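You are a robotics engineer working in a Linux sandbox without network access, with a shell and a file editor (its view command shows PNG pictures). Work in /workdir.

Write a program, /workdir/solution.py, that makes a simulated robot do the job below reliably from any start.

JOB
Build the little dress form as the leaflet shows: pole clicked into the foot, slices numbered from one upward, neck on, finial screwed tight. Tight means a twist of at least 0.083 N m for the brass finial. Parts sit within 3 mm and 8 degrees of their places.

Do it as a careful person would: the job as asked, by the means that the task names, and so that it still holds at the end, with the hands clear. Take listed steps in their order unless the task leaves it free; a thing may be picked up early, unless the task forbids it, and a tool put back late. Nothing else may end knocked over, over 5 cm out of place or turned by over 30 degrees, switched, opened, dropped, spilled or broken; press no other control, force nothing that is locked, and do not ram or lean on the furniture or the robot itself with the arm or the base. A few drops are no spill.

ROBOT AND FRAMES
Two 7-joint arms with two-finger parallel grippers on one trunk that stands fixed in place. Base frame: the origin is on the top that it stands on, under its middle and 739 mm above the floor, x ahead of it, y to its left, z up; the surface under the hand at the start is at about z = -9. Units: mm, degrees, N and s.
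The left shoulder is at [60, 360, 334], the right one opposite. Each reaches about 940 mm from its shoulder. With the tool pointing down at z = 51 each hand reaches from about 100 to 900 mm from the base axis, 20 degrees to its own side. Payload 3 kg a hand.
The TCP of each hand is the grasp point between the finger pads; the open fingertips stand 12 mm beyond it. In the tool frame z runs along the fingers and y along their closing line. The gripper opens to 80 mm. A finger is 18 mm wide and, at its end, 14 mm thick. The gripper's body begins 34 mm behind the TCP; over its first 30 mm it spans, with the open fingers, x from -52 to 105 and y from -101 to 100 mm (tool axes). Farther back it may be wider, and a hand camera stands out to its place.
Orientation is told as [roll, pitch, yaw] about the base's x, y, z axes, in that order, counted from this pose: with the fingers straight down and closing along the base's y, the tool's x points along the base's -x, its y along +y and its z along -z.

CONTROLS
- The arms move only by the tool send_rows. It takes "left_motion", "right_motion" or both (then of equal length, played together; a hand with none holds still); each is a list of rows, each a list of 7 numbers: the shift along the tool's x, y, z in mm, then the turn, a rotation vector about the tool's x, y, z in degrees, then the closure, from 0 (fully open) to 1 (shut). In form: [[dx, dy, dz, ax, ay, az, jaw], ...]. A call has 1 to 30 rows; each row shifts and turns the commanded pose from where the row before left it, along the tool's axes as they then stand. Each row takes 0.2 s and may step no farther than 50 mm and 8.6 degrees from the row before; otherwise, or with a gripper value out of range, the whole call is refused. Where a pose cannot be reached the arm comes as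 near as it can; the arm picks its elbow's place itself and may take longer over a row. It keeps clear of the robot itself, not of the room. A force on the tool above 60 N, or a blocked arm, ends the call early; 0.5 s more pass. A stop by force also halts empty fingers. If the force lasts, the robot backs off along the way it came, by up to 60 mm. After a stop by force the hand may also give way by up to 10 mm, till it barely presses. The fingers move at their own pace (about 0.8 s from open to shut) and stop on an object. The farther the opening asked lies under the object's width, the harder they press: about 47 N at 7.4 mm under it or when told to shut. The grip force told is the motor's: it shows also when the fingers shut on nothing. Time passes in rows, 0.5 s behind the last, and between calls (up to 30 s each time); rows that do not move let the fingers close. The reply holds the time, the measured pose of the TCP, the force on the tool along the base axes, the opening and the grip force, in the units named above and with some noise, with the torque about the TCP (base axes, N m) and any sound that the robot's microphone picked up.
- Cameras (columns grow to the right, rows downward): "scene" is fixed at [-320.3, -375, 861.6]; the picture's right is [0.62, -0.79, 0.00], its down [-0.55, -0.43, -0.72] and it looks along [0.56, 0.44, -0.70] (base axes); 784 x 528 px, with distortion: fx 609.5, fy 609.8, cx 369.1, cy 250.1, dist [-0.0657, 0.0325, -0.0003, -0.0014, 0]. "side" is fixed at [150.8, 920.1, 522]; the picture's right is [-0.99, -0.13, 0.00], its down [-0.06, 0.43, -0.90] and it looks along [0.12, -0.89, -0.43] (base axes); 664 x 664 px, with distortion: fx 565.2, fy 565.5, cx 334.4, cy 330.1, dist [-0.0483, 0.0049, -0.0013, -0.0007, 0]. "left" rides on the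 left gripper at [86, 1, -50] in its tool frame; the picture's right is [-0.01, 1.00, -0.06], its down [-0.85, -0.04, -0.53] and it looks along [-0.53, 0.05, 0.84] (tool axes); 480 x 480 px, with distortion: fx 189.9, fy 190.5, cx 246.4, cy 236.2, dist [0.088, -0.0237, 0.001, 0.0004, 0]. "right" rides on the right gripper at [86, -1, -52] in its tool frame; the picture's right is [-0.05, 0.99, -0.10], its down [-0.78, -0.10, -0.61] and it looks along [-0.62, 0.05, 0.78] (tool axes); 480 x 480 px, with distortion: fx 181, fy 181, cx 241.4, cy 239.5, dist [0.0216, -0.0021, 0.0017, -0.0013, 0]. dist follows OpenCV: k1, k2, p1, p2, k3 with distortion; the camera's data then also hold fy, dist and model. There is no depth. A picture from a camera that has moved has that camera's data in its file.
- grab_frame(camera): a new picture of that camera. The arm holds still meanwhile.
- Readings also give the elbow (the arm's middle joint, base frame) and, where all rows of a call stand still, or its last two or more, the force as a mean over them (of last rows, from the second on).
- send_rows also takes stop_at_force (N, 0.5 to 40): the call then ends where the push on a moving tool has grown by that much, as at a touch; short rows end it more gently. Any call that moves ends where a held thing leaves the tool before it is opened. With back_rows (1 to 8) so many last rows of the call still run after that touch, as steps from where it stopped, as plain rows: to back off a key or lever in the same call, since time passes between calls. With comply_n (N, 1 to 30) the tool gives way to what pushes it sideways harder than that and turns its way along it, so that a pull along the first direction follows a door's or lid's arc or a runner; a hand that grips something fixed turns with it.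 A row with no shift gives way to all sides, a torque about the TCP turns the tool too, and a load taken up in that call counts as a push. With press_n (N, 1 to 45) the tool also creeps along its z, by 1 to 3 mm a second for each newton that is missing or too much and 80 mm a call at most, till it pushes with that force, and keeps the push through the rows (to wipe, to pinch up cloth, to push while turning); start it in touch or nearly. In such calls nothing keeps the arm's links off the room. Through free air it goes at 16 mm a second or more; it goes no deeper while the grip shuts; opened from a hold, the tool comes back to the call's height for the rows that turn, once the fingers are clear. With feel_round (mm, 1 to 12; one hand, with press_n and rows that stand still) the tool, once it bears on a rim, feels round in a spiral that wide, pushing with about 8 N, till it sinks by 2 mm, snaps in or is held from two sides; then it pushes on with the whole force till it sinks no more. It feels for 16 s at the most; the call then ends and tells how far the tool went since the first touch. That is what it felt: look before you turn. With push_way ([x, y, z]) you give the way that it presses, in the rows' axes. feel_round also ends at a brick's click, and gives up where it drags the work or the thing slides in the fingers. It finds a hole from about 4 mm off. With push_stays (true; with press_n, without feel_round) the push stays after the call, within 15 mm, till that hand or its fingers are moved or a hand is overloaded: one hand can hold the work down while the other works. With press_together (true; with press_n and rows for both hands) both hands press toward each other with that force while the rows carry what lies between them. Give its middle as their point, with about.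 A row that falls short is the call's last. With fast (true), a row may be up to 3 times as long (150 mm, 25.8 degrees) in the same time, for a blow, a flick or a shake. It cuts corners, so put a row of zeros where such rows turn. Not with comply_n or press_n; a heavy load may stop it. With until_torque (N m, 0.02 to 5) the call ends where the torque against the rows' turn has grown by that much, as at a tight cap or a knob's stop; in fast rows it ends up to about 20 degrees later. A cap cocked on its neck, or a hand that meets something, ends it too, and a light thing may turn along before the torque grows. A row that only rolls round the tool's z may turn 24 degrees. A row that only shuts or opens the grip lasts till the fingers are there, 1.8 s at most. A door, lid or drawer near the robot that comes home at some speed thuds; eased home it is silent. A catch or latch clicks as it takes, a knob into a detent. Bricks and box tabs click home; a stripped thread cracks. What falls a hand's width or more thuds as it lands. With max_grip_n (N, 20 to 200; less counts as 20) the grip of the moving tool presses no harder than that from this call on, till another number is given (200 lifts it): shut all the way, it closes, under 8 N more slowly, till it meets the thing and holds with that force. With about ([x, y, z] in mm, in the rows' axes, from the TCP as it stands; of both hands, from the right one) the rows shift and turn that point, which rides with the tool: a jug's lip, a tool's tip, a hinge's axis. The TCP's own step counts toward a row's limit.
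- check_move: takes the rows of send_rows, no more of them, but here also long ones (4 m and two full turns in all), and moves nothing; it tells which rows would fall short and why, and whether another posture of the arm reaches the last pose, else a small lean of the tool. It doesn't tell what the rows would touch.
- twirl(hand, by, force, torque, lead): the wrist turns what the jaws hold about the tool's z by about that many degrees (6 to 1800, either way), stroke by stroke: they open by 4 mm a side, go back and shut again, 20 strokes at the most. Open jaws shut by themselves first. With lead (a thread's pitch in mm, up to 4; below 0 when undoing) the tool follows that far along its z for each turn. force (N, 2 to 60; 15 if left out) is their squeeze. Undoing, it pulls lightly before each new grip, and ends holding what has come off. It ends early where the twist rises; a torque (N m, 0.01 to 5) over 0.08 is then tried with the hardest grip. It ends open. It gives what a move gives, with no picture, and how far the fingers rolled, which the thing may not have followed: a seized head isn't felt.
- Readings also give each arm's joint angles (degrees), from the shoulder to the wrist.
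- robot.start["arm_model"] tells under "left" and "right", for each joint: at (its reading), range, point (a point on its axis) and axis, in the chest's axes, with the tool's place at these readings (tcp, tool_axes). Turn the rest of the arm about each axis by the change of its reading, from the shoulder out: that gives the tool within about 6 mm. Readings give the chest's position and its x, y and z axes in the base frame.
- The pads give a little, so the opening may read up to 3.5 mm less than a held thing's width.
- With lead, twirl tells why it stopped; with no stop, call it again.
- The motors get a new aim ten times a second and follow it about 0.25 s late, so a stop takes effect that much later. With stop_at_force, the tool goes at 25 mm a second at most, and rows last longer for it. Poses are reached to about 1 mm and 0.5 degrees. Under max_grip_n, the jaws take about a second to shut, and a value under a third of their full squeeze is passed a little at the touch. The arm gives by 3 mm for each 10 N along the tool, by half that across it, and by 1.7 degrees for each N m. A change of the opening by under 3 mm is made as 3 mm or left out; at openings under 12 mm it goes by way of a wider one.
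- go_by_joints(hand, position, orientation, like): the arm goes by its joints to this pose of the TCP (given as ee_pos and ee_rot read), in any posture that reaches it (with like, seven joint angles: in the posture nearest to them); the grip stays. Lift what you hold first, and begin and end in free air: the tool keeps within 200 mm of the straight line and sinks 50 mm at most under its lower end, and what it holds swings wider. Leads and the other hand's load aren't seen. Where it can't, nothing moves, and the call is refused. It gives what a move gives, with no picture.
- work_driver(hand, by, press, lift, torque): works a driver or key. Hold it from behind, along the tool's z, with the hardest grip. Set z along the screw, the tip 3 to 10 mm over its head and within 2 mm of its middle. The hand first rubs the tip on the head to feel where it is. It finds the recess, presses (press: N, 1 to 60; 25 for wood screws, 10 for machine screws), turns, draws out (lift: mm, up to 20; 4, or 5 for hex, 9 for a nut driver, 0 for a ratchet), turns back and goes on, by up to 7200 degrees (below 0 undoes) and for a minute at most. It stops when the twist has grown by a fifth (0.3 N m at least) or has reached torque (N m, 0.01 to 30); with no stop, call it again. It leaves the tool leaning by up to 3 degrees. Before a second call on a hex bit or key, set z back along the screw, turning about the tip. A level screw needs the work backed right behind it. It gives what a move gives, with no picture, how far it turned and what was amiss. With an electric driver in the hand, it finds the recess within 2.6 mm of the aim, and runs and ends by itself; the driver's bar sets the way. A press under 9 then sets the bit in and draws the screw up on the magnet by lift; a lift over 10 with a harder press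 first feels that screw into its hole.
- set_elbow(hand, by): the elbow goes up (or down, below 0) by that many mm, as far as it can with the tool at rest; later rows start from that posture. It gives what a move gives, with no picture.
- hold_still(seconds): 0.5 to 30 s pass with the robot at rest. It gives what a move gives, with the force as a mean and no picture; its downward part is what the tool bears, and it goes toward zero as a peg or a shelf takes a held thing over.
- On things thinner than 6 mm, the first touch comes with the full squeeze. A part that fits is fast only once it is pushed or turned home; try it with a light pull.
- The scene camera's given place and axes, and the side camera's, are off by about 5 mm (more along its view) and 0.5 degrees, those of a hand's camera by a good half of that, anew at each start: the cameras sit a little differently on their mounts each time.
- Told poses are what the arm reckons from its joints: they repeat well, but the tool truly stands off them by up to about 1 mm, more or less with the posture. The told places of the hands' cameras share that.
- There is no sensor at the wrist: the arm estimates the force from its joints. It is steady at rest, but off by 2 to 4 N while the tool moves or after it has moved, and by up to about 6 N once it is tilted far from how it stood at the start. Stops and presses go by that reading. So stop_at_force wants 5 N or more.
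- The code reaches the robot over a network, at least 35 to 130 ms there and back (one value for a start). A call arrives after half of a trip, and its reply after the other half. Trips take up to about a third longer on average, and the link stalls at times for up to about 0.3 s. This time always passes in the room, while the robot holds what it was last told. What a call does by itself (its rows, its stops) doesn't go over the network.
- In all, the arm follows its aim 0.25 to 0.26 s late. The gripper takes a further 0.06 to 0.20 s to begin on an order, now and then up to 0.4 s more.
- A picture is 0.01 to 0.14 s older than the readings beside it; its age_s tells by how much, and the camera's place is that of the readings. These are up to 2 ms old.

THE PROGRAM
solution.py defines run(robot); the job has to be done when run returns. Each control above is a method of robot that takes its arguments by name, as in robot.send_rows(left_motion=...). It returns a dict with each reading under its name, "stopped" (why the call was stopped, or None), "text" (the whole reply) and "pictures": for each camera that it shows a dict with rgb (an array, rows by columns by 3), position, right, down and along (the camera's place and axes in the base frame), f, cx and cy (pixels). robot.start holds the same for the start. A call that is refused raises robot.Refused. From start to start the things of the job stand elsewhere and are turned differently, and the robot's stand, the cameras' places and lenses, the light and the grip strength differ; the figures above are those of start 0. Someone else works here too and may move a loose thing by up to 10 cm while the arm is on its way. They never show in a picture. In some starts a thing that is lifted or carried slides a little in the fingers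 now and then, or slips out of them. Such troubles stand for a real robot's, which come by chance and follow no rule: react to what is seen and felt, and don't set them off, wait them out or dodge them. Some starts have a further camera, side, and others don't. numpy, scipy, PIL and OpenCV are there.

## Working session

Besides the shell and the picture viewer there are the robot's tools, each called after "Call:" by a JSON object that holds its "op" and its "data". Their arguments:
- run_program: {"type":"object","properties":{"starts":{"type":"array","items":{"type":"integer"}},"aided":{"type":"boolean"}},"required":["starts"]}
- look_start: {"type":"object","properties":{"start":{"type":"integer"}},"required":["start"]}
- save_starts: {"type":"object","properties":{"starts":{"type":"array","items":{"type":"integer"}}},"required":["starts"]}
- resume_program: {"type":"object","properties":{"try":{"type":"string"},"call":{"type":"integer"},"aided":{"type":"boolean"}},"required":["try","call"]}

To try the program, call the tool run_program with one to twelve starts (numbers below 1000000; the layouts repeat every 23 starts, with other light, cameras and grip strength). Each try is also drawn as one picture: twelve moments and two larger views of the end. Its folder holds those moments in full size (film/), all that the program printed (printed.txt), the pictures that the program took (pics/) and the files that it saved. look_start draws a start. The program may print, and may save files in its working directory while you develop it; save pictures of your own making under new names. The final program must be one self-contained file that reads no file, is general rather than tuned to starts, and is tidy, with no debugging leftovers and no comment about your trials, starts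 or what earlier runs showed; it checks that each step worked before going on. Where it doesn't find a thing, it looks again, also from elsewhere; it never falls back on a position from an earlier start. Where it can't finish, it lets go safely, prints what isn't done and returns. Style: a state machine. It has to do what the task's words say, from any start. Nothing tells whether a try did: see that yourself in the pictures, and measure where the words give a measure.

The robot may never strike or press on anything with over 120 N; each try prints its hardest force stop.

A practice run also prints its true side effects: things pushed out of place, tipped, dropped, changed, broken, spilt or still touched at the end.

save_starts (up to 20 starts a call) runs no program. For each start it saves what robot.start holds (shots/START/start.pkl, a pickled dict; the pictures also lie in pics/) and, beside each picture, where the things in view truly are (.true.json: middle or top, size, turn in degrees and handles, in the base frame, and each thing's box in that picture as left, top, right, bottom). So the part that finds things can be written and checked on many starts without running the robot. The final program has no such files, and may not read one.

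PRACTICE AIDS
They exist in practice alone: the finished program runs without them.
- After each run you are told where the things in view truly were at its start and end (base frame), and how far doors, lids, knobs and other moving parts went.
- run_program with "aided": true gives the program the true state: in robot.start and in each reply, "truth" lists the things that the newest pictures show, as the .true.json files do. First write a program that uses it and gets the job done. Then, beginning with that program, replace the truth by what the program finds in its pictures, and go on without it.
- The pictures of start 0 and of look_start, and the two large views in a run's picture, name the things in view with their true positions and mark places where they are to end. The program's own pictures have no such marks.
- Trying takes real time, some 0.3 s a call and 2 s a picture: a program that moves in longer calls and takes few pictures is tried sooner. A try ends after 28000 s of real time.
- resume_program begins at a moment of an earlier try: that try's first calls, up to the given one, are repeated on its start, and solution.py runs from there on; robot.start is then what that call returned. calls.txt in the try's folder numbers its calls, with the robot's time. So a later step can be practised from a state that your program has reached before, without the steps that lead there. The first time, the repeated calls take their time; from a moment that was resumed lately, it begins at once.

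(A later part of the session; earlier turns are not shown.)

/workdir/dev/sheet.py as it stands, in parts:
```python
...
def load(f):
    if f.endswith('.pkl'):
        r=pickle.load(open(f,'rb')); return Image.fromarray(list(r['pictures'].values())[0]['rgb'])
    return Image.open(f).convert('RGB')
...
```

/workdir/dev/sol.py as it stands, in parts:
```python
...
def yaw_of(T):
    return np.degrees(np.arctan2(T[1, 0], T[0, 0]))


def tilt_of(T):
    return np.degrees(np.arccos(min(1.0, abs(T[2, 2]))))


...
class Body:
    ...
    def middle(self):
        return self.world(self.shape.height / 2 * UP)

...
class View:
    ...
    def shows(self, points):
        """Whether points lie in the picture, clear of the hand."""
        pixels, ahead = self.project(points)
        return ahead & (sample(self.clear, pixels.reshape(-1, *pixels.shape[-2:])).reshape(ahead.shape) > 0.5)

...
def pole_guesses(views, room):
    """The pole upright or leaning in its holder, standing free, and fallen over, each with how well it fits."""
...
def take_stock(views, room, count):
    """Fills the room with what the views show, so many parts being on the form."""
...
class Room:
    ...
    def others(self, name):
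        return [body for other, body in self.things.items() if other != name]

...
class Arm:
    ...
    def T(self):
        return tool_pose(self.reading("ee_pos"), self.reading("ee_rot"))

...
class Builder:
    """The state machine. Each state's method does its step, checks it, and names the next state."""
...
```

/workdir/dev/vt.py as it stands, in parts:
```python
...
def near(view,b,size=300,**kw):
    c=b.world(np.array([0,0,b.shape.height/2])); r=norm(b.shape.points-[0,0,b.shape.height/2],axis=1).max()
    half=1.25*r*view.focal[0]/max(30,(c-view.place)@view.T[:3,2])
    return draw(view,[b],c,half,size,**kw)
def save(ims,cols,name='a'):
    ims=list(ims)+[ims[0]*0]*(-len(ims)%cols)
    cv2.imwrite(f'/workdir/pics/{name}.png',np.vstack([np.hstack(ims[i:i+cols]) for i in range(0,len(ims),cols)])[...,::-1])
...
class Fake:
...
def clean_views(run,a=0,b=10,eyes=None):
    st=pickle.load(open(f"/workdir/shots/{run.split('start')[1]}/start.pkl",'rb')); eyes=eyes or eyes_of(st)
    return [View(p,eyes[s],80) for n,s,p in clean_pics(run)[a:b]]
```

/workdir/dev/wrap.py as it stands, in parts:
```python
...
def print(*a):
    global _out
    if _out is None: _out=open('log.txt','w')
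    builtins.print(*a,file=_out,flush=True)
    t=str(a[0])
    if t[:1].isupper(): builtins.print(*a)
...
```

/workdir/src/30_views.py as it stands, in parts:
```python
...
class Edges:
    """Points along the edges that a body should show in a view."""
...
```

```bash
cd /workdir && cat src/35_finding.py
```

```text
# ---------------------------------------------------------------- finding the things

@cache
def pattern(name):
    """The look of the marks on a shape's top, at one pixel to the millimetre."""
    fine, (a, b) = 8, (25, 12) if name in SLICES else (12, 9)
    marks = SHAPES[name].marks
    canvas = np.zeros(((2 * b + 1) * fine, (2 * a + 1) * fine), np.float32)
    for group, level in ((marks[:1], marks[0][1] or -0.15), (marks[1:], marks[-1][1] * 0.9)):
        cv2.fillPoly(canvas, [((loop[:, :2] + [a + 0.5, b + 0.5]) * fine).astype(np.int32) for loop, _ in group], level)
    return cv2.GaussianBlur(cv2.resize(canvas, (2 * a + 1, 2 * b + 1), interpolation=cv2.INTER_AREA), (0, 0), 0.9)


def read_marks(view, names, T, scale, reach, turns):
    """For each name, how like its marks the picture is around the pose T, and the pose where it is most so."""
    b, a = np.array(pattern(names[0]).shape) // 2 + reach
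    x, y = np.meshgrid(np.arange(-a, a + 1.0), np.arange(-b, b + 1.0))
    top = np.stack([x, y, np.full(x.shape, SHAPES[names[0]].height)], -1) * scale
    best = dict.fromkeys(names, (0.0, T))
    for turn in turns:
        turned = T @ pose(angles=(0, 0, turn))
        points = apply(turned, top)
        patch, shown = sample(view.light, view.project(points)[0]), view.shows(points)
        covered = cv2.matchTemplate(shown.astype(np.float32), np.ones_like(pattern(names[0])), cv2.TM_CCORR)
        for name in names:
            likeness = cv2.matchTemplate(patch, pattern(name), cv2.TM_CCOEFF_NORMED)
            _, score, _, spot = cv2.minMaxLoc(likeness * (covered > 0.9 * pattern(name).size))
            if score > best[name][0]:
                best[name] = score, turned @ pose([*(np.array(spot) - reach) * scale, 0])
    return best


def turn_to_marks(body, views, reach):
    """Turns a round body so that its hole lies as the views show it, and tells how like a hole that is."""
    turns = span(87, 6)
    scores = [np.mean([read_marks(view, [body.name], body.T, body.scale, reach, [turn])[body.name][0] for view in views] or 0)
              for turn in turns]
    body.T = body.T @ pose(angles=(0, 0, turns[np.argmax(scores)]))
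    return max(scores)


def best_views(views, point, count):
    """The views that show a point in most detail."""
    around = point + disc(22, 0, 6)
    return sorted([view for view in views if view.shows(around).all()], key=lambda view: -view.detail(point))[:count]


class Map:
    """What views agree on, as seen from above at one height."""

    STEP = 2.5

    def __init__(self, views, height, depths=(30, 660)):
        x, y = np.meshgrid(np.arange(*depths, self.STEP), np.arange(-680, 760, self.STEP))
        self.points = np.stack([x, y, np.full(x.shape, height)], -1)
        self.warm, self.blue, self.dark, total = np.zeros((4, *x.shape))
        for view in views:
            weight = view.detail(self.points) * view.shows(self.points)
            pixels = view.project(self.points)[0]
            tint = sample(view.tint, pixels) - view.eye.cast
            self.warm += weight * (tint > 0.17)
            self.blue += weight * (tint < -0.17)
            self.dark += weight * (np.abs(tint) < 0.25) * (sample(view.light, pixels) < 0.8 * np.median(view.light))
            total += weight
        for layer in (self.warm, self.blue, self.dark):
            layer /= np.maximum(total, 0.15)

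    def brush(self, radius):
        return cv2.getStructuringElement(cv2.MORPH_ELLIPSE, (2 * int(radius / self.STEP) + 1,) * 2)

    def bulk(self, layer, radius):
        """Where a layer has room for a disc of that radius."""
        return cv2.morphologyEx((layer > 0.5).astype(np.uint8), cv2.MORPH_OPEN, self.brush(radius))

    def patches(self, mask):
        """The points of each connected patch of a mask, the largest first."""
        count, labels = cv2.connectedComponents(mask)
        return sorted((self.points[labels == k] for k in range(1, count)), key=len, reverse=True)

    def small_fry(self, layer):
        """A layer without the patches that are far larger than any part."""
        labels = cv2.connectedComponents(self.bulk(layer, 5))[1]
        return layer * ((labels == 0) | (np.bincount(labels.ravel())[labels] * self.STEP ** 2 < 22000))

    def peaks(self, layer, inner, outer, least):
        """The middles of the patches that fill a disc of the inner radius and end before the outer one."""
        away = norm(np.stack(np.meshgrid(*[span(outer + 10, self.STEP)] * 2)), axis=0)
        core, ring = away < inner, (away > outer) & (away < outer + 10)
        score = cv2.filter2D(layer, -1, core / core.sum() - ring / ring.sum())
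        score = cv2.GaussianBlur(score, (0, 0), inner / self.STEP / 3)
        tops = (score > least) & (score == cv2.dilate(score, self.brush(1.5 * inner)))
        return self.points[tops][np.argsort(-score[tops])]

    def without(self, layer, bodies, rim):
        """A layer with the ground that bodies stand on left out."""
        keep = np.ones(layer.shape, np.uint8)
        for body in bodies:
            cells = (body.world(body.shape.points)[:, :2] - self.points[0, 0, :2]) / self.STEP
            cv2.fillConvexPoly(keep, cv2.convexHull(cells.round().astype(np.int32)), 0)
        return layer * cv2.erode(keep, self.brush(rim))


LEVEL = spread(3, 3, 0.05, 4)
LOOSE = spread(3, 4, 10, 5)
WIDE = (8, 6, 5, 4, 4, 3, 2.5, 2, 1.5)
LARGE, SMALL = (22, 45, 0.45), (11, 20, 0.3)  # the peaks that a slice and a smaller part make on a map


def board_guesses(views, room):
    """The work board where it was last seen, and where the largest blue patch is."""
    if room.board is not None:
        yield Body("board", SHAPES["board"], room.board, room.scale)
    layout = Map(views, 0.0)
    for patch in layout.patches(layout.bulk(layout.without(layout.blue, room.stand, 10), 14))[:1]:
        middle, sides, turn = cv2.minAreaRect(patch[:, :2].astype(np.float32))
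        yield Body("board", SHAPES["board"], pose([*middle, -2], (0, 0, wrap(turn + 90 * (sides[0] > sides[1]), 180))),
                   max(sides) / 2 / BOARD[1])


def find_board(views, room):
    """The work board, with the cameras set right by its edges."""
    for eye in {view.eye for view in views}:
        eye.cast = np.median(np.concatenate([view.tint[view.clear > 0] for view in views if view.eye is eye]))
    for board in board_guesses(views, room):
        sweep(board, views, [], span(16, 4), span(16, 4), span(8, 4), [0], [0], span(2, 0.7))
        share = fit([board], views, [spread(5, 5, 0.05, 2)], reaches=WIDE, calibrate=True)[0]
        if share > 0.5 and 0.85 < board.scale < 1.2:
            return board
        for view in views:
            view.eye.error[:] = view.error[:] = 0
            view.update()
    return None


def shown(shape, body, views):
    """What share of the edges of a shape, which is a detail of a body, the views show."""
    return fit([Body("detail", shape, body.T, body.scale)], views, [spread(0.5, 0.5, 0.05, 0.05)], reaches=(2, 1.5))[0]


def settle(body, views, room):
    """Fits a part that may lie askew, lays it flat if it all but is, and tells how well it fits."""
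    others = room.others(body.name)
    share = fit([body], views, [LOOSE], others)[0]
    floor = room.floor(body.T[None, :3, 3], rim=0)[0]
    if tilt_of(body.T) * body.shape.outline[:, 0].max() < 120 and abs(body.T[2, 3] - floor) < 2.5:
        body.T = pose([*body.T[:2, 3], floor], (0, 0, yaw_of(body.T)))
        share = fit([body], views, [spread(2, 0.5, 0.05, 3)], others, reaches=(3, 2, 1.5))[0]
    return share


def find_form(views, room, count):
    """The foot, with so many parts on it."""
    layout = Map(views, room.board[2, 3] + 12)
    spots = room.near_board(layout.peaks(layout.dark + layout.warm * (count > 1), 42, 58, 0.2), 60)[:3 + count // 2]
    found = []
    for spot in [body.T[:3, 3] for body in room.things.values() if body.name == "form"] + list(spots):
        form = Body("form", form_shape(count), pose([*spot[:2], room.board[2, 3]]), room.scale)
        seen = best_views(views, spot, 6)
        foot = Body("foot", SHAPES["foot"], form.T, room.scale)
        sweep(foot, seen, [], span(24, 2), span(24, 2), [0], [0], [0], [0])
        fit([foot], seen, [spread(3, 0.5, 0.05, 0.01)], reaches=(4, 4))
        if count:
            turned = [form.at(foot.T @ pose(angles=(0, 0, turn))) for turn in range(0, 180, 10)]
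            form = max(turned, key=lambda body: sweep(body, seen[:4], [], *[[0]] * 6))
        else:
            turn_to_marks(foot, best_views(views, foot.world(SOCKET * UP), 4), 3)
            form.T = foot.T
        found.append((fit([form], seen, [spread(2, 0.5, 0.05, 4)], reaches=(3, 2, 1.5))[0], form))
        if found[-1][0] > 0.6:
            break
    return likeliest(found, 0.35)


def leaflet_guesses(views, room):
    """The leaflet's face where it was last seen, and at several distances beyond the board."""
    if "leaflet" in room.things:
        yield Body("sheet", SHAPES["sheet"], room.things["leaflet"].T)
    for beyond in (28, 40, 16, 52, 64, 76, 88):
        sheet = Body("sheet", SHAPES["sheet"], room.board @ pose(BOARD * [1, 0, -1] * room.scale + [beyond, 0, 0]))
        sweep(sheet, views, [], span(6, 3), [0], [0], [0], [0], span(9, 0.75))
        sweep(sheet, views, [], span(6, 3), span(198, 3), [0], [0], [0], span(1.5, 0.75))
        yield sheet


def find_leaflet(views, room):
    """Other edges run like the leaflet's foot, so it has to fit well all round."""
    found = []
    for sheet in leaflet_guesses(views, room):
        found.append((fit([sheet], views, [spread(5, 1, (0.05, 1), 2)])[0], Body("leaflet", SHAPES["leaflet"], sheet.T)))
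        if found[-1][0] > 0.8:
            break
    return likeliest(found, 0.65)


def find_clutter(views, room):
    """Low mounds over whatever large, warm-coloured things lie beside the board."""
    layout = Map(views, room.table + 25)
    beside = np.abs(apply(inv(room.board), layout.points)[..., 1]) < 630
    mounds = []
    for patch in layout.patches(layout.bulk(layout.warm * beside, 55)):
        rim = cv2.convexHull(patch[:, :2].astype(np.float32))[:, 0]
        mounds.append(Body("clutter", Shape([Solid(np.c_[rim, np.zeros(len(rim))], np.c_[
            0.55 * rim + 0.45 * patch[:, :2].mean(0), np.full(len(rim), 95)])]), pose((0, 0, room.table))))
    return {("clutter", k): mound for k, mound in enumerate(mounds)}


def likeliest(found, least):
    share, body = max(found, key=lambda pair: pair[0], default=(0, None))
    return body if share > least else None


def resting(name, spot, room, angles=(0, 0, 0)):
    """A part so turned, with its middle over a spot and its lowest point on the floor."""
    body = Body(name, SHAPES[name], pose(angles=angles), room.scale)
    return body.at(moved(body.T, [*(spot - body.middle)[:2], room.floor(spot[None], rim=10)[0] - body.outline[:, 2].min()]))


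def find_slices(views, room, spots):
    """The slices that lie face up at these spots, told apart by their numbers."""
    scores, tried = np.zeros((len(spots), len(SLICES))), {}
    for j, spot in enumerate(spots):
        seen = best_views(views, spot, 5)
        reads = [read_marks(view, SLICES, resting(1, spot, room).T, room.scale, 12, span(86, 8)) for view in seen[:3]]
        likeness = np.array([np.mean([read[number][0] for read in reads] or 0) for number in SLICES])
        for k in np.flatnonzero(likeness > max(0.45, likeness.max() - 0.12)):
            body = tried[j, k] = Body(SLICES[k], SHAPES[SLICES[k]], likeliest([read[SLICES[k]] for read in reads], 0), room.scale)
            share = settle(body, seen, room)
            if DEBUG and share > 0.5: print("   slice", body.name, np.array([likeness[k], share, shown(INK[body.name], body, seen[:3])]))
            if share > 0.45 and shown(INK[body.name], body, seen[:3]) > 0.35:
                scores[j, k] = 1 + likeness[k] + share
    found = {}
    for j, k in zip(*linear_sum_assignment(scores, maximize=True)):
        if scores[j, k] and all(flat_gap(tried[j, k].T, other.T) > 25 for other in found.values()):
            found[SLICES[k]] = tried[j, k]
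    return found


def tumbled(name, spot, room):
    """A slice, the neck or the finial in all the ways that it may have come to rest at a spot."""
    leans = {"neck": [(0, 0), (180, 0), (95, 0), (0, 95)], "finial": [(0, 0), (0, 90), (0, 116)]}.get(
        name, [(0, 0), (22, 0), (0, 18), (180, 0), (202, 0), (180, 18), (90, 0)])
    return [resting(name, spot, room, (*lean, yaw)) for lean in leans for yaw in range(0, 360 if sum(lean) % 180 else 180, 15)]


def best_guess(guesses, views, room):
    """Fits the most promising of many guesses at how a part lies at one spot, and gives the best with how well it fits."""
    seen = best_views(views, guesses[0].middle, 6)
    others = [body for body in room.others(guesses[0].name) if body.gap(guesses[0].middle[None])[0] < 90]
    guesses = sorted(guesses, key=lambda body: -sweep(body, seen[:4], others, span(12, 2), span(12, 2), *[[0]] * 4,
                                                      frame=pose(body.middle), marked=body.name not in SLICES))
    found = []
    for upright in (True, False):
        for body in [body for body in guesses if body.upright == upright][:4]:
            found.append((fit([body], seen, [LOOSE], others, (4, 3, 3, 2, 2, 1.5))[0], body.at(body.T)))
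            turn = min(5, 300 / body.height)
            sweep(body, seen[:4], others, span(2, 2), span(2, 2), span(6, 3), span(2 * turn, turn), span(2 * turn, turn),
                  span(turn, turn), frame=pose(body.middle))
            found.append((fit([body], seen, [LOOSE], others, (3, 3, 2, 2, 1.5))[0], body))
    share, body = max(found, key=lambda pair: pair[0])
    if DEBUG: print("   guess", body.name, body.middle, [round(max([float(s) for s, b in found if b.upright == u] or [0]), 2) for u in (1, 0)])
    if body.upright:
        settle(body, seen, room)
    return share, body


def find_tumbled(views, room, names, spots, doubt=0.13):
    """Those of the named parts that lie at these spots, any way up. One that is not upright has to fit better by the doubt."""
    shares, found = dict.fromkeys(names, 0), {}
    for spot in spots:
        tried = [best_guess(tumbled(name, spot, room), views, room) for name in names if shares[name] < 0.75]
        for share, body in sorted(tried, key=lambda pair: pair[0] + doubt * pair[1].upright)[-1:]:
            if share > max(shares[body.name], 0.55 + doubt * (not body.upright)):
                shares[body.name], found[body.name] = share, body
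    return found


def bars(views, room):
    """The spots and headings at which two long edges run side by side, as far apart as the pole is wide."""
    layout = Map([], room.board[2, 3] + 9)
    grain, total = np.zeros(layout.points.shape[:2], complex), 0.15
    for view in views:
        weight = view.detail(layout.points) * view.shows(layout.points)
        top = sample(view.smooth, view.project(layout.points)[0])
        slopes = (cv2.Sobel(top, -1, 1, 0) + 1j * cv2.Sobel(top, -1, 0, 1)) ** 2
        grain += weight * slopes.sum(-1) / (np.abs(slopes).sum(-1) + 1500)
        total += weight
    grain = layout.without(grain / total, [*room.things.values(), *room.stand], 3)
    headings, scores = np.arange(0, 180, 3), []
    x, y = np.meshgrid(*[span(80, layout.STEP)] * 2)
    for way in np.exp(-1j * np.radians(headings)):
        along = (x + 1j * y) * way
        lines = [np.exp(-(along.imag - side * room.scale) ** 2 / 4) * (np.abs(along.real) < 76) for side in (8.4, -8.4)]
        scores.append(np.minimum(*[cv2.filter2D(-(grain * way ** 2).real, -1, line / line.sum()) for line in lines]))
    best = np.max(scores, 0) * room.over_board(layout.points, 190)
    tops = np.argwhere((best > 0.15) & (best == cv2.dilate(best, layout.brush(25))))
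    return [(layout.points[j, k], headings[np.argmax([score[j, k] for score in scores])])
            for j, k in sorted(tops, key=lambda top: -best[tuple(top)])]


def pole_guesses(views, room):
    """The pole upright or leaning in its holder, standing free, and fallen over, each with how well it fits."""
    home, others = Body("pole", SHAPES["pole"], moved(room.things["holder"].T, 4 * UP), room.scale), room.others("pole")
    pole = home.at(home.T)
    yield fit([pole], views, [spread(2, 1, 1, 4)], others)[0], pole
    pole = home.at(home.T)
    sweep(pole, views, others, [0], [0], range(0, 20, 4), span(12, 0.8), span(12, 0.8), [0])
    yield fit([pole], views, [LOOSE], others, (3, 3, 2, 2, 1.5))[0], pole
    tiles = home.world(np.array(sorted(corners(span(200, 50), span(200, 50), [0]), key=norm)))
    for spot, yaw in product(room.near_board(tiles, 25), (0, 60, 120)):
        pole = resting("pole", spot, room, (0, 0, yaw))
        seen = best_views(views, pole.middle, 5)
        sweep(pole, seen, [], span(27, 3), span(27, 3), *[[0]] * 4, frame=home.T)
        if fit([pole], seen, [spread(3, 1, 0.3, 30)], reaches=(4, 3, 2, 1.5))[0] > 0.42:
            yield best_guess([resting("pole", pole.middle, room, (0, 0, turn)) for turn in range(0, 180, 15)], views, room)
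    for spot, heading in bars(views, room)[:5]:
        lying = [resting("pole", spot, room, (90 + lean, 0, heading + 90)) for lean in span(12, 3)]
        yield best_guess([body.at(body.T @ pose(shift * UP)) for body in lying for shift in span(48, 24)], views, room)


def find_pole(views, room):
    """The pole, wherever it is. Many edges on the bench look somewhat like a lying one, so that has to fit better."""
    found = []
    for share, pole in pole_guesses(views, room):
        found.append((share - 0.1 * (not pole.upright), pole))
        if found[-1][0] > 0.62:
            break
    if DEBUG: print("   pole", [round(float(share), 2) for share, _ in found])
    pole = likeliest(found, 0.48)
    return pole and stud_end(pole, views)


def stud_end(pole, views):
    """The pole as it is or end for end, whichever puts its stud where the views show one."""
    ends = [pole] + [pole.at(pole.T @ pose(157.7 * UP, (180, 0, 0)))] * (not pole.upright)
    if DEBUG: print("   studs", np.array([shown(SHAPES["stud"], body, views) for body in ends]))
    return max(ends, key=lambda body: shown(SHAPES["stud"], body, views))


def take_stock(views, room, count):
    """Fills the room with what the views show, so many parts being on the form."""
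    board = find_board(views, room)
    if board is None:
        raise Trouble("the work board is not in sight")
    room.furnish(board.T, board.scale)
    holder = Body("holder", SHAPES["holder"], board.T @ pose(HOLDER_ON_BOARD * board.scale, (0, 0, 90)), board.scale)
    fixed = {"holder": holder, "leaflet": find_leaflet(views, room), "form": find_form(views, room, count)}
    for name, body in fixed.items():
        if body is None:
            raise Trouble(f"the {name} is not in sight")
    room.things = fixed | find_clutter(views, room)
    layout = Map(views, room.board[2, 3] + 10)
    warm = layout.without(layout.warm, fixed.values(), 4)
    slices = find_slices(views, room, room.near_board(layout.peaks(warm, *LARGE), 190)[:16])
    room.things |= {name: slices[name] for name in ORDER[count:] if name in slices}
    calibrate(views, room, board)
    for group, size in ((SLICES, LARGE), (("neck", "finial"), SMALL)):
        spots = layout.peaks(layout.without(layout.small_fry(warm), room.things.values(), 5), *size)
        missing = [name for name in ORDER[count:] if name in group and name not in room.things]
        room.things |= find_tumbled(views, room, missing, room.near_board(spots, 190)[:6])
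    if not count and (pole := find_pole(views, room)):
        room.things["pole"] = pole
    calibrate(views, room, board)


def calibrate(views, room, board):
    """Fits the board, the things on it and the cameras to one another."""
    bodies = [board] + [body for body in room.things.values() if body.name not in ("leaflet", "clutter")]
    fit(bodies, views, [LOOSE if tilt_of(body.T) > 0.5 else LEVEL for body in bodies], reaches=(3, 3, 2, 2, 1.5), calibrate=True)
    room.furnish(board.T, board.scale)


def recognise(body, view, others, slack):
    """Fits a part to one close view, and tells whether it is there and is the part that it was taken for."""
    share = fit([body], [view], [slack], others, (6, 5, 4, 3, 2, 2, 1.5))[0]
    if DEBUG: print("   recognise", body.name, round(share, 2))
    if body.name == "pole":
        return share > 0.4 and stud_end(body, [view]) is body
    if body.name not in SLICES or not body.upright:
        return share > 0.4
    reads = {number: read[0] for number, read in read_marks(view, SLICES, body.T, body.scale, 2, [0]).items()}
    if DEBUG: print("   reads", np.round(list(reads.values()), 2), round(shown(INK[body.name], body, [view]), 2))
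    return min(share, shown(INK[body.name], body, [view])) > 0.4 and reads[body.name] > max(reads.values()) - 0.02


def find_mounted(name, views, form):
    """How far over its place on the form the views show a part; infinite if it is not there."""
    seat = form.T @ pose(SEATS[name] * form.scale * UP)
    body, under = Body(name, SHAPES[name], seat, form.scale), [form.at(moved(form.T, -UP))]
    sweep(body, views, under, [0], [0], range(0, 9, 2), [0], [0], span(3, 3))
    share = fit([body], views, [spread(0.6, 3, 1, 3)], under, (3.4, 3, 2, 2, 1.5))[0]
    if DEBUG: print("   mounted", name, round(share, 2), between(seat, body.T)[:3])
    return body.T[2, 3] - seat[2, 3] if share > 0.5 else np.inf


def find_perched(name, views, room):
    """A slice or the neck that has stayed on the pole's shoulder; None if it is not there."""
    form = room.things["form"]
    guesses = [Body(name, SHAPES[name], form.T @ pose(SHOULDER * form.scale * UP, (0, 0, yaw)), form.scale)
               for yaw in range(0, 180, 15)]
    return likeliest([best_guess(guesses, views, room)], 0.55)


def find_stray(name, views, room):
    """A part that has rolled far from the board, or stands on its edge and so looks small; None if there is none."""
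    layout = Map(views, room.board[2, 3] + 10, (-100, 800))
    warm = layout.without(layout.small_fry(layout.warm), room.things.values(), 5)
    spots = [room.near_board(layout.peaks(warm, *size), 320)[:8] for size in [LARGE] * (name in SLICES) + [SMALL]]
    return find_tumbled(views, room, [name], np.vstack(spots), 0).get(name)


def study_form(form, count, view, others):
    """Fits the form, with so many parts on it, to a close view, and tells whether it is there. The pole's top counts most."""
    if not count:
        foot = Body("foot", SHAPES["foot"], form.T, form.scale)
        if turn_to_marks(foot, [view], 3) > 0.7 and turn_between(form.T, foot.T) > 15:
            form.T = foot.T
            sweep(form, [view], others, span(1.5, 0.5), span(1.5, 0.5), [0], [0], [0], span(8, 1))
    share = fit([form], [view], [spread(2, 0.1, 0.05, 3)], others)[0]
    if count:
        tip = Body("tip", SHAPES["tip"], form.T, form.scale)
        top = [Body(name, SHAPES[name], form.T @ pose((SEATS[name] * form.scale - 1) * UP), form.scale)
               for name in ORDER[1:count][-1:]]
        tip_share = fit([tip], [view], [spread(1.5, 0.3, 0.02, 3)], top + others, (4, 3, 2, 2, 1.5))[0]
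        if DEBUG: print("   form %.2f tip %.2f" % (share, tip_share), between(form.T, tip.T)[:3])
        if tip_share > 0.45:
            form.T = tip.T
    return share > 0.35


def load_guesses(body, view):
    """Where a part in the fingers may be: as it was, or slid and swung by a little or by more. The neck may have rolled."""
    guess = body.at(body.T)
    if body.name == "neck":
        sweep(guess, [view], [], span(3, 1), span(2, 1), [0], [0], [0], span(39, 3))
    yield guess
    pads, swing = view.tool @ inv(PAD), min(4, 100 / body.height)
    if body.name == "pole":
        for slides in ([0], np.arange(-36, 9, 1.5)):
            yield max((body.at(body.T @ pose(slide * UP)) for slide in slides),
                      key=lambda guess: sweep(guess, [view], [], span(1, 1), [0], [0], [0], span(8, swing), [0], frame=pads))
    else:
        for far in (1, 3):
            guess = body.at(body.T)
            sweep(guess, [view], [], span(4 * far, far), span(2, 1), span(4 * far, far), span(swing, swing),
                  span(2 * swing * far, swing * far), span(3 * far, 3 * far))
            yield guess
    swung = [body.at(pads @ pose(angles=(0, turn, 0)) @ inv(pads) @ body.T) for turn in span(84, 12)]
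    yield from sorted(swung, key=lambda guess: -sweep(guess, [view], [], span(6, 2), [0], span(6, 2), [0], span(6, swing), [0],
                                                      frame=pads))[:3]
    for drop, pitch in product((0, -5), (0, 15, -15, 35, -35)) if body.name in SLICES else ():
        T = body.T @ pose(drop * UP, (0, pitch, 0))
        yield body.at(read_marks(view, [body.name], T, body.scale, 30, span(48, 4))[body.name][1])


def study_load(held, view):
    """The part in the fingers where a view shows it, with its pose in the tool's frame; None if it is not there."""
    found = []
    turn = 0.05 if held.name == "pole" else 1  # the pole lies flat on the pads
    for body in load_guesses(held.at(view.tool @ held.T), view):
        fit([body], [view], [spread(2, 2, 3, 3 * turn)], reaches=(3.4,) * 4 if len(found) < 3 else (8, 6, 5, 3.4, 3.4))
        share = fit([body], [view], [spread(1, 1, 1, 2 * turn)], reaches=(3, 2, 2, 1.5, 1.5))[0]
        found.append((share - 0.02 * min(len(found), 2), body))
        if DEBUG: print("   load", len(found), round(found[-1][0], 2), between(DOWN, inv(view.tool) @ body.T)[:3])
        if max(share for share, _ in found) > 0.8 - 0.04 * min(len(found), 3):
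            break
    body = likeliest(found, 0.4)
    return body and body.at(inv(view.tool) @ body.T)


DEBUG = False
```

```bash
cd /workdir && ./py <<'E'
st=pickle.load(open('shots/1139/start.pkl','rb'))
b=Builder(Fake(st))
V=clean_views('075_start1139',0,10,{a.side:a.eye for a in b.arms})
take_stock(V,b.room,0)
G=list(pole_guesses(V,b.room))
for s,p in G: print(round(s,2),p.T[:3,3],round(yaw_of(p.T)),round(tilt_of(p.T),1))
p=G[0][1]
ims=[near(v,p,300) for v in V if v.shows(p.middle[None])[0]]
p=b.room.things['pole']
ims+=[near(v,p,300) for v in V if v.shows(p.middle[None])[0]][:4]
save(ims,4)
import json
for t in json.load(open('shots/1139/pics/000_side.true.json'))['things']:
    if 'pole' in t['name']: print(t)
E
```

```text
0.74 [ 399.53 -183.61    1.27] 84 0.1
0.74 [ 399.53 -183.63    1.28] 84 0.1
0.45 [ 450.77 -240.85   -3.24] 174 89.1
0.31 [532.69 136.51  -7.14] 90 89.2
0.22 [475.39 -38.61  11.35] 178 82.6
0.44 [  5.   245.74   4.46] 90 89.2
0.31 [477.1  -18.66  -9.59] 173 84.8
{'name': 'flat pole', 'centre': [400.0, -184.0, 87.0], 'size': [17.0, 12.0, 173.0], 'yaw': 84.0, 'tilt': 0, 'foot_top_z': [0.0, 173.0], 'box': [377, 203, 395, 246]}
```

View /workdir/pics/a.png

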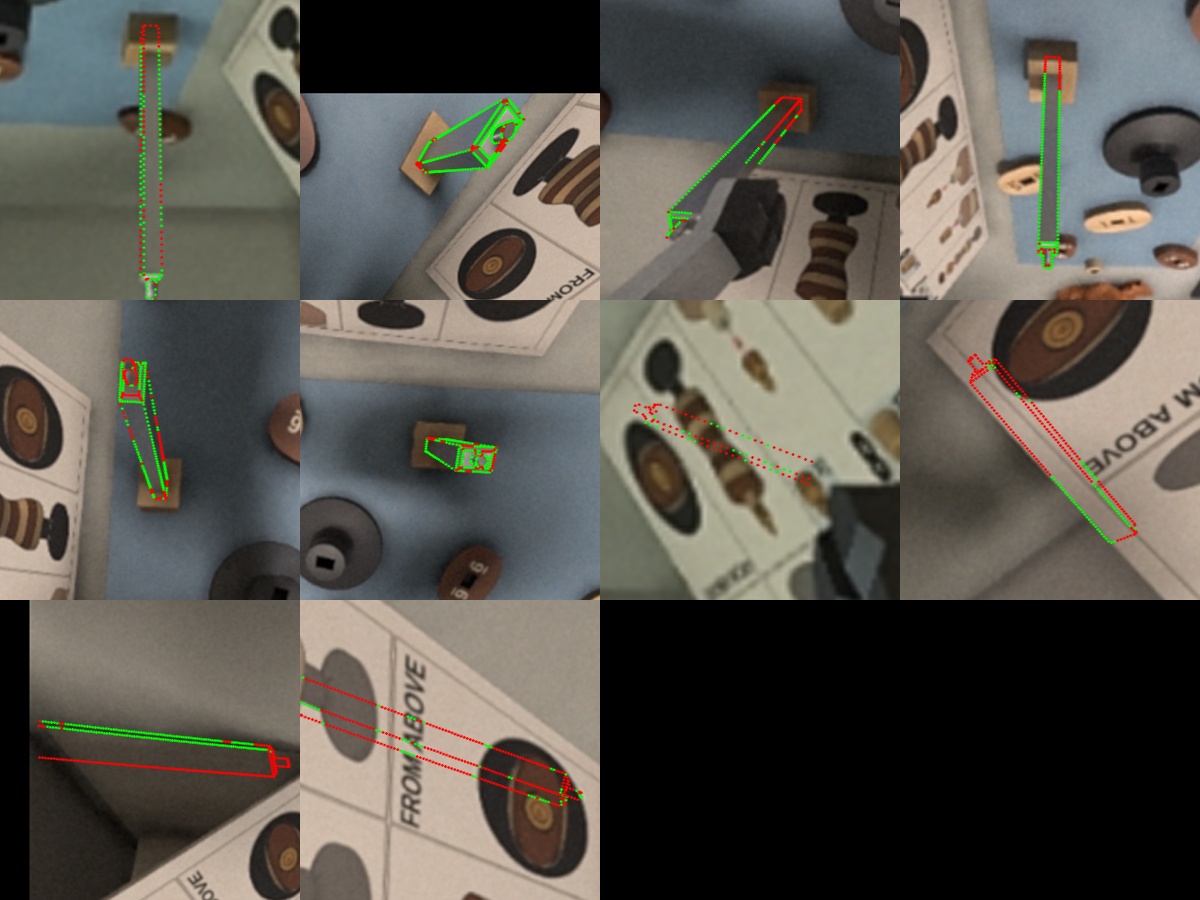

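```bash
cd /workdir && cat src/30_views.py && ./py <<'E'
st=pickle.load(open('shots/1139/start.pkl','rb'))
b=Builder(Fake(st))
V=clean_views('075_start1139',0,10,{a.side:a.eye for a in b.arms})
pg=sol.pole_guesses
def spy(v,r):
    for s,p in pg(v,r):
        print(round(s,2),p.T[:3,3],round(yaw_of(p.T)),round(tilt_of(p.T),1),[len(Edges(x,p,r.others('pole'))) for x in v], r.things['holder'].T[:3,3]); yield s,p
sol.pole_guesses=spy
take_stock(V,b.room,0)
E
```

```text
# ---------------------------------------------------------------- pictures

def camera_pose(picture):
    T = pose(picture["position"])
    T[:3, :3] = Rotation.from_matrix(np.c_[picture["right"], picture["down"], picture["along"]]).as_matrix()
    return T


def sample(image, pixels):
    return cv2.remap(image, pixels.astype(np.float32), None, cv2.INTER_LINEAR, borderMode=cv2.BORDER_REPLICATE)


class Eye:
    """A hand's camera: where it is told to sit on the tool, and what the pictures say is wrong with that."""

    def __init__(self, picture, tool):
        self.mount = inv(tool) @ camera_pose(picture)
        self.error = np.zeros(6)
        self.cast = 0.0


class View:
    """One picture from a hand's camera. What the hand covers is left out, and so is what a given load covers."""

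    def __init__(self, picture, eye, opening, load=None):
        self.eye, self.opening = eye, opening
        self.tool = camera_pose(picture) @ inv(eye.mount)
        self.error = np.zeros(3)
        self.image = picture["rgb"].astype(np.float32)
        self.smooth = cv2.GaussianBlur(self.image, (0, 0), 0.7)
        self.focal = np.array([picture["f"], picture.get("fy", picture["f"])])
        self.centre = np.array([picture["cx"], picture["cy"]])
        self.lens = picture.get("dist", np.zeros(5))
        self.hand = hand_bodies(self.tool, opening) + ([load.at(self.tool @ load.T)] if load else [])
        self.update()
        self.clear = np.ones(self.image.shape[:2], np.float32)
        for body in self.hand:
            for solid in body.shape.solids:
                ends = body.world(solid.points)[solid.edges[:, :2]]
                pixels, ahead = self.project(row_of(ends[:, 0], ends[:, 1], 12).reshape(-1, 3), 4.0)
                cv2.fillConvexPoly(self.clear, cv2.convexHull(pixels[ahead].astype(np.int32)), 0)
        self.clear = cv2.erode(self.clear, np.ones((7, 7)), borderType=cv2.BORDER_CONSTANT, borderValue=0)

    @cached_property
    def tint(self):
        """How much redder than blue each pixel is."""
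        red, _, blue = cv2.split(cv2.GaussianBlur(self.image, (0, 0), 1.2) + 6)
        return np.log(red / blue)

    @cached_property
    def light(self):
        return self.image.mean(2)

    @cached_property
    def gradients(self):
        soft = cv2.GaussianBlur(self.image, (0, 0), 1.0)
        return [cv2.Sobel(soft, -1, *way, scale=1 / 8) for way in ((1, 0), (0, 1))]

    def update(self):
        self.T = moved(self.tool @ self.eye.mount @ nudge(self.eye.error), self.error)
        self.place = self.T[:3, 3]

    def project(self, points, widest=3.3):
        """Pixels of points, and whether they lie ahead of the lens."""
        seen = (points - self.place) @ self.T[:3, :3]
        depth = np.maximum(seen[..., 2], 1.0)
        x, y = seen[..., 0] / depth, seen[..., 1] / depth
        r = np.minimum(x * x + y * y, widest)
        k1, k2, p1, p2, k3 = self.lens
        gain = 1 + r * (k1 + r * (k2 + r * k3))
        bent = np.stack([x * gain + 2 * p1 * x * y + p2 * (r + 2 * x * x),
                         y * gain + 2 * p2 * x * y + p1 * (r + 2 * y * y)], -1)
        return bent * self.focal + self.centre, (seen[..., 2] > 5) & (r < widest)

    def shows(self, points):
        """Whether points lie in the picture, clear of the hand."""
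        pixels, ahead = self.project(points)
        return ahead & (sample(self.clear, pixels.reshape(-1, *pixels.shape[-2:])).reshape(ahead.shape) > 0.5)

    def detail(self, points):
        """Pixels to the square millimetre on a level surface at these points."""
        rays = points - self.place
        depth = np.maximum(rays @ self.T[:3, 2], 0.6 * norm(rays, axis=-1))
        return self.focal[0] ** 2 * np.maximum(-rays[..., 2], 0) / depth ** 3


# ---------------------------------------------------------------- fitting shapes to the edges in pictures

class Edges:
    """Points along the edges that a body should show in a view."""

    def __init__(self, view, body, others, marked=True):
        lines = body.shape.lines(body.local(view.place), marked)
        ends = body.world(body.shape.points)[lines[:, :2]]
        pixels, ahead = view.project(ends)
        long = norm(ends[:, 1] - ends[:, 0], axis=1) > 250
        lengths = np.where(long, 300, norm(pixels[:, 1] - pixels[:, 0], axis=1).clip(max=400) * ahead.any(1))
        reach = np.cumsum(lengths)
        steps = np.arange(0.5, lengths.sum(), 1.5)
        which = np.searchsorted(reach, steps)
        self.share = (reach[which] - steps) / lengths[which]
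        self.lines = lines[which]
        points = self.points(body)
        pixels, keep = view.project(points)
        keep &= (np.abs(pixels / view.image.shape[1::-1] - 0.5) < 0.49).all(1)
        for other, grow in [(body, -0.1)] + [(other, 0.7) for other in view.hand + others if other is not body]:
            keep[keep] = ~other.hides(points[keep], view.place, grow)
        self.share, self.lines = self.share[keep], self.lines[keep]

    def __len__(self):
        return len(self.lines)

    def points(self, body):
        ends = body.shape.points[self.lines[:, :2]]
        return body.world(ends[:, 0] + self.share[:, None] * (ends[:, 1] - ends[:, 0]))

    def geometry(self, view, body):
        """The points, their pixels, the normals there, and how far the edge moves in the picture with its point."""
        points = self.points(body)
        pixels = view.project(points[:, None] + 0.1 * np.eye(4, 3, -1))[0]
        slopes = (pixels[:, 1:] - pixels[:, :1]) / 0.1
        ends = body.shape.points[self.lines[:, :2]]
        along = np.einsum("ni,nij->nj", (ends[:, 1] - ends[:, 0]) @ body.T[:3, :3].T, slopes)
        normals = along[:, ::-1] * [1, -1] / (norm(along, axis=1)[:, None] + 1e-9)
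        return points, pixels[:, 0], normals, np.einsum("nij,nj->ni", slopes, normals)

    def strength(self, change):
        """How well changes of colour across the edges, one row to a point, suit them."""
        light = change.mean(-1)
        shade = self.lines[:, 2:]
        return np.where(shade == 0, np.sqrt(light ** 2 + 2 * ((change - light[..., None]) ** 2).sum(-1)),
                        np.maximum(shade * light, 0))

    def match(self, view, pixels, normals, reach):
        """The offset of the likeliest edge in the picture from each point, and how far to trust it."""
        offsets = np.arange(-reach - 0.5, reach + 0.75, 0.5)
        across, along = normals[:, None], (normals[:, ::-1] * [1, -1])[:, None]
        spots = pixels[:, None] + offsets[:, None] * across
        strength = self.strength(sum(side * sample(view.smooth, spots + k * along + 0.6 * side * across)
                                     for k, side in product((-1.2, 0, 1.2), (1, -1))) / 3.6)
        before, at, after = strength[:, :-2], strength[:, 1:-1], strength[:, 2:]
        score = np.sqrt(at) * ((at >= before) & (at > after)) * np.exp(-(offsets[1:-1] / reach) ** 2)
        best = np.arange(len(score)), score.argmax(1)
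        fine = 0.25 * (after[best] - before[best]) / np.maximum(2 * at[best] - before[best] - after[best], 1e-6)
        return offsets[1:-1][best[1]] + np.clip(fine, -0.25, 0.25), np.clip((at[best] - 1.5) / 5, 0, 1) * (score[best] > 0)


def spread(shift, height, tilt, turn):
    """How far a pose may be off, in mm and degrees."""
    return np.r_[np.broadcast_to(shift, 2), height, np.radians([*np.broadcast_to(tilt, 2), turn])]


def fit(bodies, views, spreads, others=(), reaches=(5, 4, 3, 2, 2, 1.5), calibrate=False):
    """Moves bodies onto the edges in views and tells what share of each body's edges was found.

    With calibrate, the common size of the bodies and the errors of the cameras are found along with them.
    """
    eyes = list({id(view.eye): view.eye for view in views}.values())
    starts = [body.T for body in bodies]
    at_eyes = 6 * len(bodies)
    at_views = at_eyes + 6 * len(eyes)
    slack = np.concatenate([*spreads, np.tile(spread(3, 6, 0.4, 0.4) if calibrate else [1e-6] * 6, len(eyes)),
                            np.full(3 * len(views), 0.4 if calibrate else 1e-6), [0.05 if calibrate else 1e-7]])
    for reach in reaches:
        drift = np.concatenate([between(T, body.T) for T, body in zip(starts, bodies)]
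                               + [eye.error * calibrate for eye in eyes] + [view.error * calibrate for view in views] + [[0]])
        normal, pull = np.diag(slack ** -2.0), -drift / slack ** 2
        tally = np.zeros((len(bodies), 2))
        for (b, body), (v, view) in product(enumerate(bodies), enumerate(views)):
            edges = Edges(view, body, [*bodies, *others], marked=reach < 3.5)
            if len(edges) < 12:
                continue
            points, pixels, normals, slopes = edges.geometry(view, body)
            offsets, trust = edges.match(view, pixels, normals, reach)
            weights = trust / (1 + (offsets / (0.3 * reach)) ** 2) * min(1.0, 250 / len(edges))
            arms, R = points - body.T[:3, 3], body.T[:3, :3]
            J = np.c_[slopes @ R, np.cross(arms, slopes) @ R, -slopes @ view.T[:3, :3],
                      -np.cross(points - view.place, slopes) @ view.T[:3, :3], -slopes, (slopes * arms).sum(1)]
            e = at_eyes + 6 * eyes.index(view.eye)
            columns = np.r_[6 * b:6 * b + 6, e:e + 6, at_views + 3 * v:at_views + 3 * v + 3, len(slack) - 1]
            normal[np.ix_(columns, columns)] += J.T @ (weights[:, None] * J)
            pull[columns] += J.T @ (weights * offsets)
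            tally[b] += (trust * (np.abs(offsets) < 0.8)).sum(), len(edges)
        step = slack * np.linalg.solve(normal * np.outer(slack, slack), pull * slack)
        for b, body in enumerate(bodies):
            body.T = body.T @ nudge(step[6 * b:6 * b + 6])
        if calibrate:
            for body in bodies:
                body.scale *= 1 + step[-1]
            for e, eye in enumerate(eyes):
                eye.error += step[at_eyes + 6 * e:at_eyes + 6 * e + 6]
            for v, view in enumerate(views):
                view.error += step[at_views + 3 * v:at_views + 3 * v + 3]
                view.update()
    return tally[:, 0] / np.maximum(tally[:, 1], 40)


def sweep(body, views, others, *ranges, frame=None, marked=True):
    """Moves a body to the best of all shifts along x, y and z and turns about them, given as six ranges.

    The axes are its own, or those of a frame. Tells how strong its edges are there.
    """
    frame = body.T if frame is None else frame
    steps = np.array(list(product(*ranges)), float)
    turns = Rotation.from_rotvec(steps[:, 3:], degrees=True).as_matrix()
    scores, count = np.zeros(len(steps)), 0
    for view in views:
        edges = Edges(view, body, others, marked)
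        if len(edges) < 12:
            continue
        every = slice(None, None, 1 + len(edges) // 200)
        edges.lines, edges.share = edges.lines[every], edges.share[every]
        points, _, normals, _ = edges.geometry(view, body)
        tried = np.einsum("kij,nj->nki", turns, apply(inv(frame), points)) + steps[:, :3]
        pixels = view.project(apply(frame, tried))[0]
        change = sum(sample(gradient, pixels) * normals[:, k, None, None] for k, gradient in enumerate(view.gradients))
        scores += np.sqrt(edges.strength(change).clip(max=16)).sum(0)
        count += len(edges)
    best = steps[scores.argmax()]
    body.T = frame @ nudge(np.r_[best[:3], np.radians(best[3:])]) @ inv(frame) @ body.T
    return scores.max() / max(count, 40)


def span(reach, step):
    return np.arange(-(reach // step), reach // step + 1) * step


0.59 [ 399.84 -181.81    1.58] 84 0.6 [0, 62, 146, 0, 68, 349, 142, 160, 236, 176] [ 400.09 -183.56   -2.54]
0.58 [ 400.06 -182.85    1.51] 84 0.3 [0, 60, 147, 0, 67, 351, 139, 161, 234, 175] [ 400.09 -183.56   -2.54]
0.37 [ 453.56 -209.02    6.78] 174 89.2 [0, 204, 82, 212, 273, 356, 196, 158, 233, 279] [ 400.09 -183.56   -2.54]
0.3 [535.66 135.21  -2.4 ] 95 87.6 [53, 0, 214, 0, 54, 0, 0, 0, 0, 0] [ 400.09 -183.56   -2.54]
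0.41 [-32.8  243.28   9.58] 92 87.2 [21, 235, 0, 95, 223, 0, 0, 129, 0, 123] [ 400.09 -183.56   -2.54]
0.21 [482.66 -94.59  41.44] -178 74.6 [11, 230, 156, 269, 350, 0, 208, 79, 230, 265] [ 400.09 -183.56   -2.54]
0.74 [ 660.8  -313.58   34.35] -102 75.2 [0, 0, 0, 0, 0, 2, 0, 215, 0, 0] [ 400.09 -183.56   -2.54]
```

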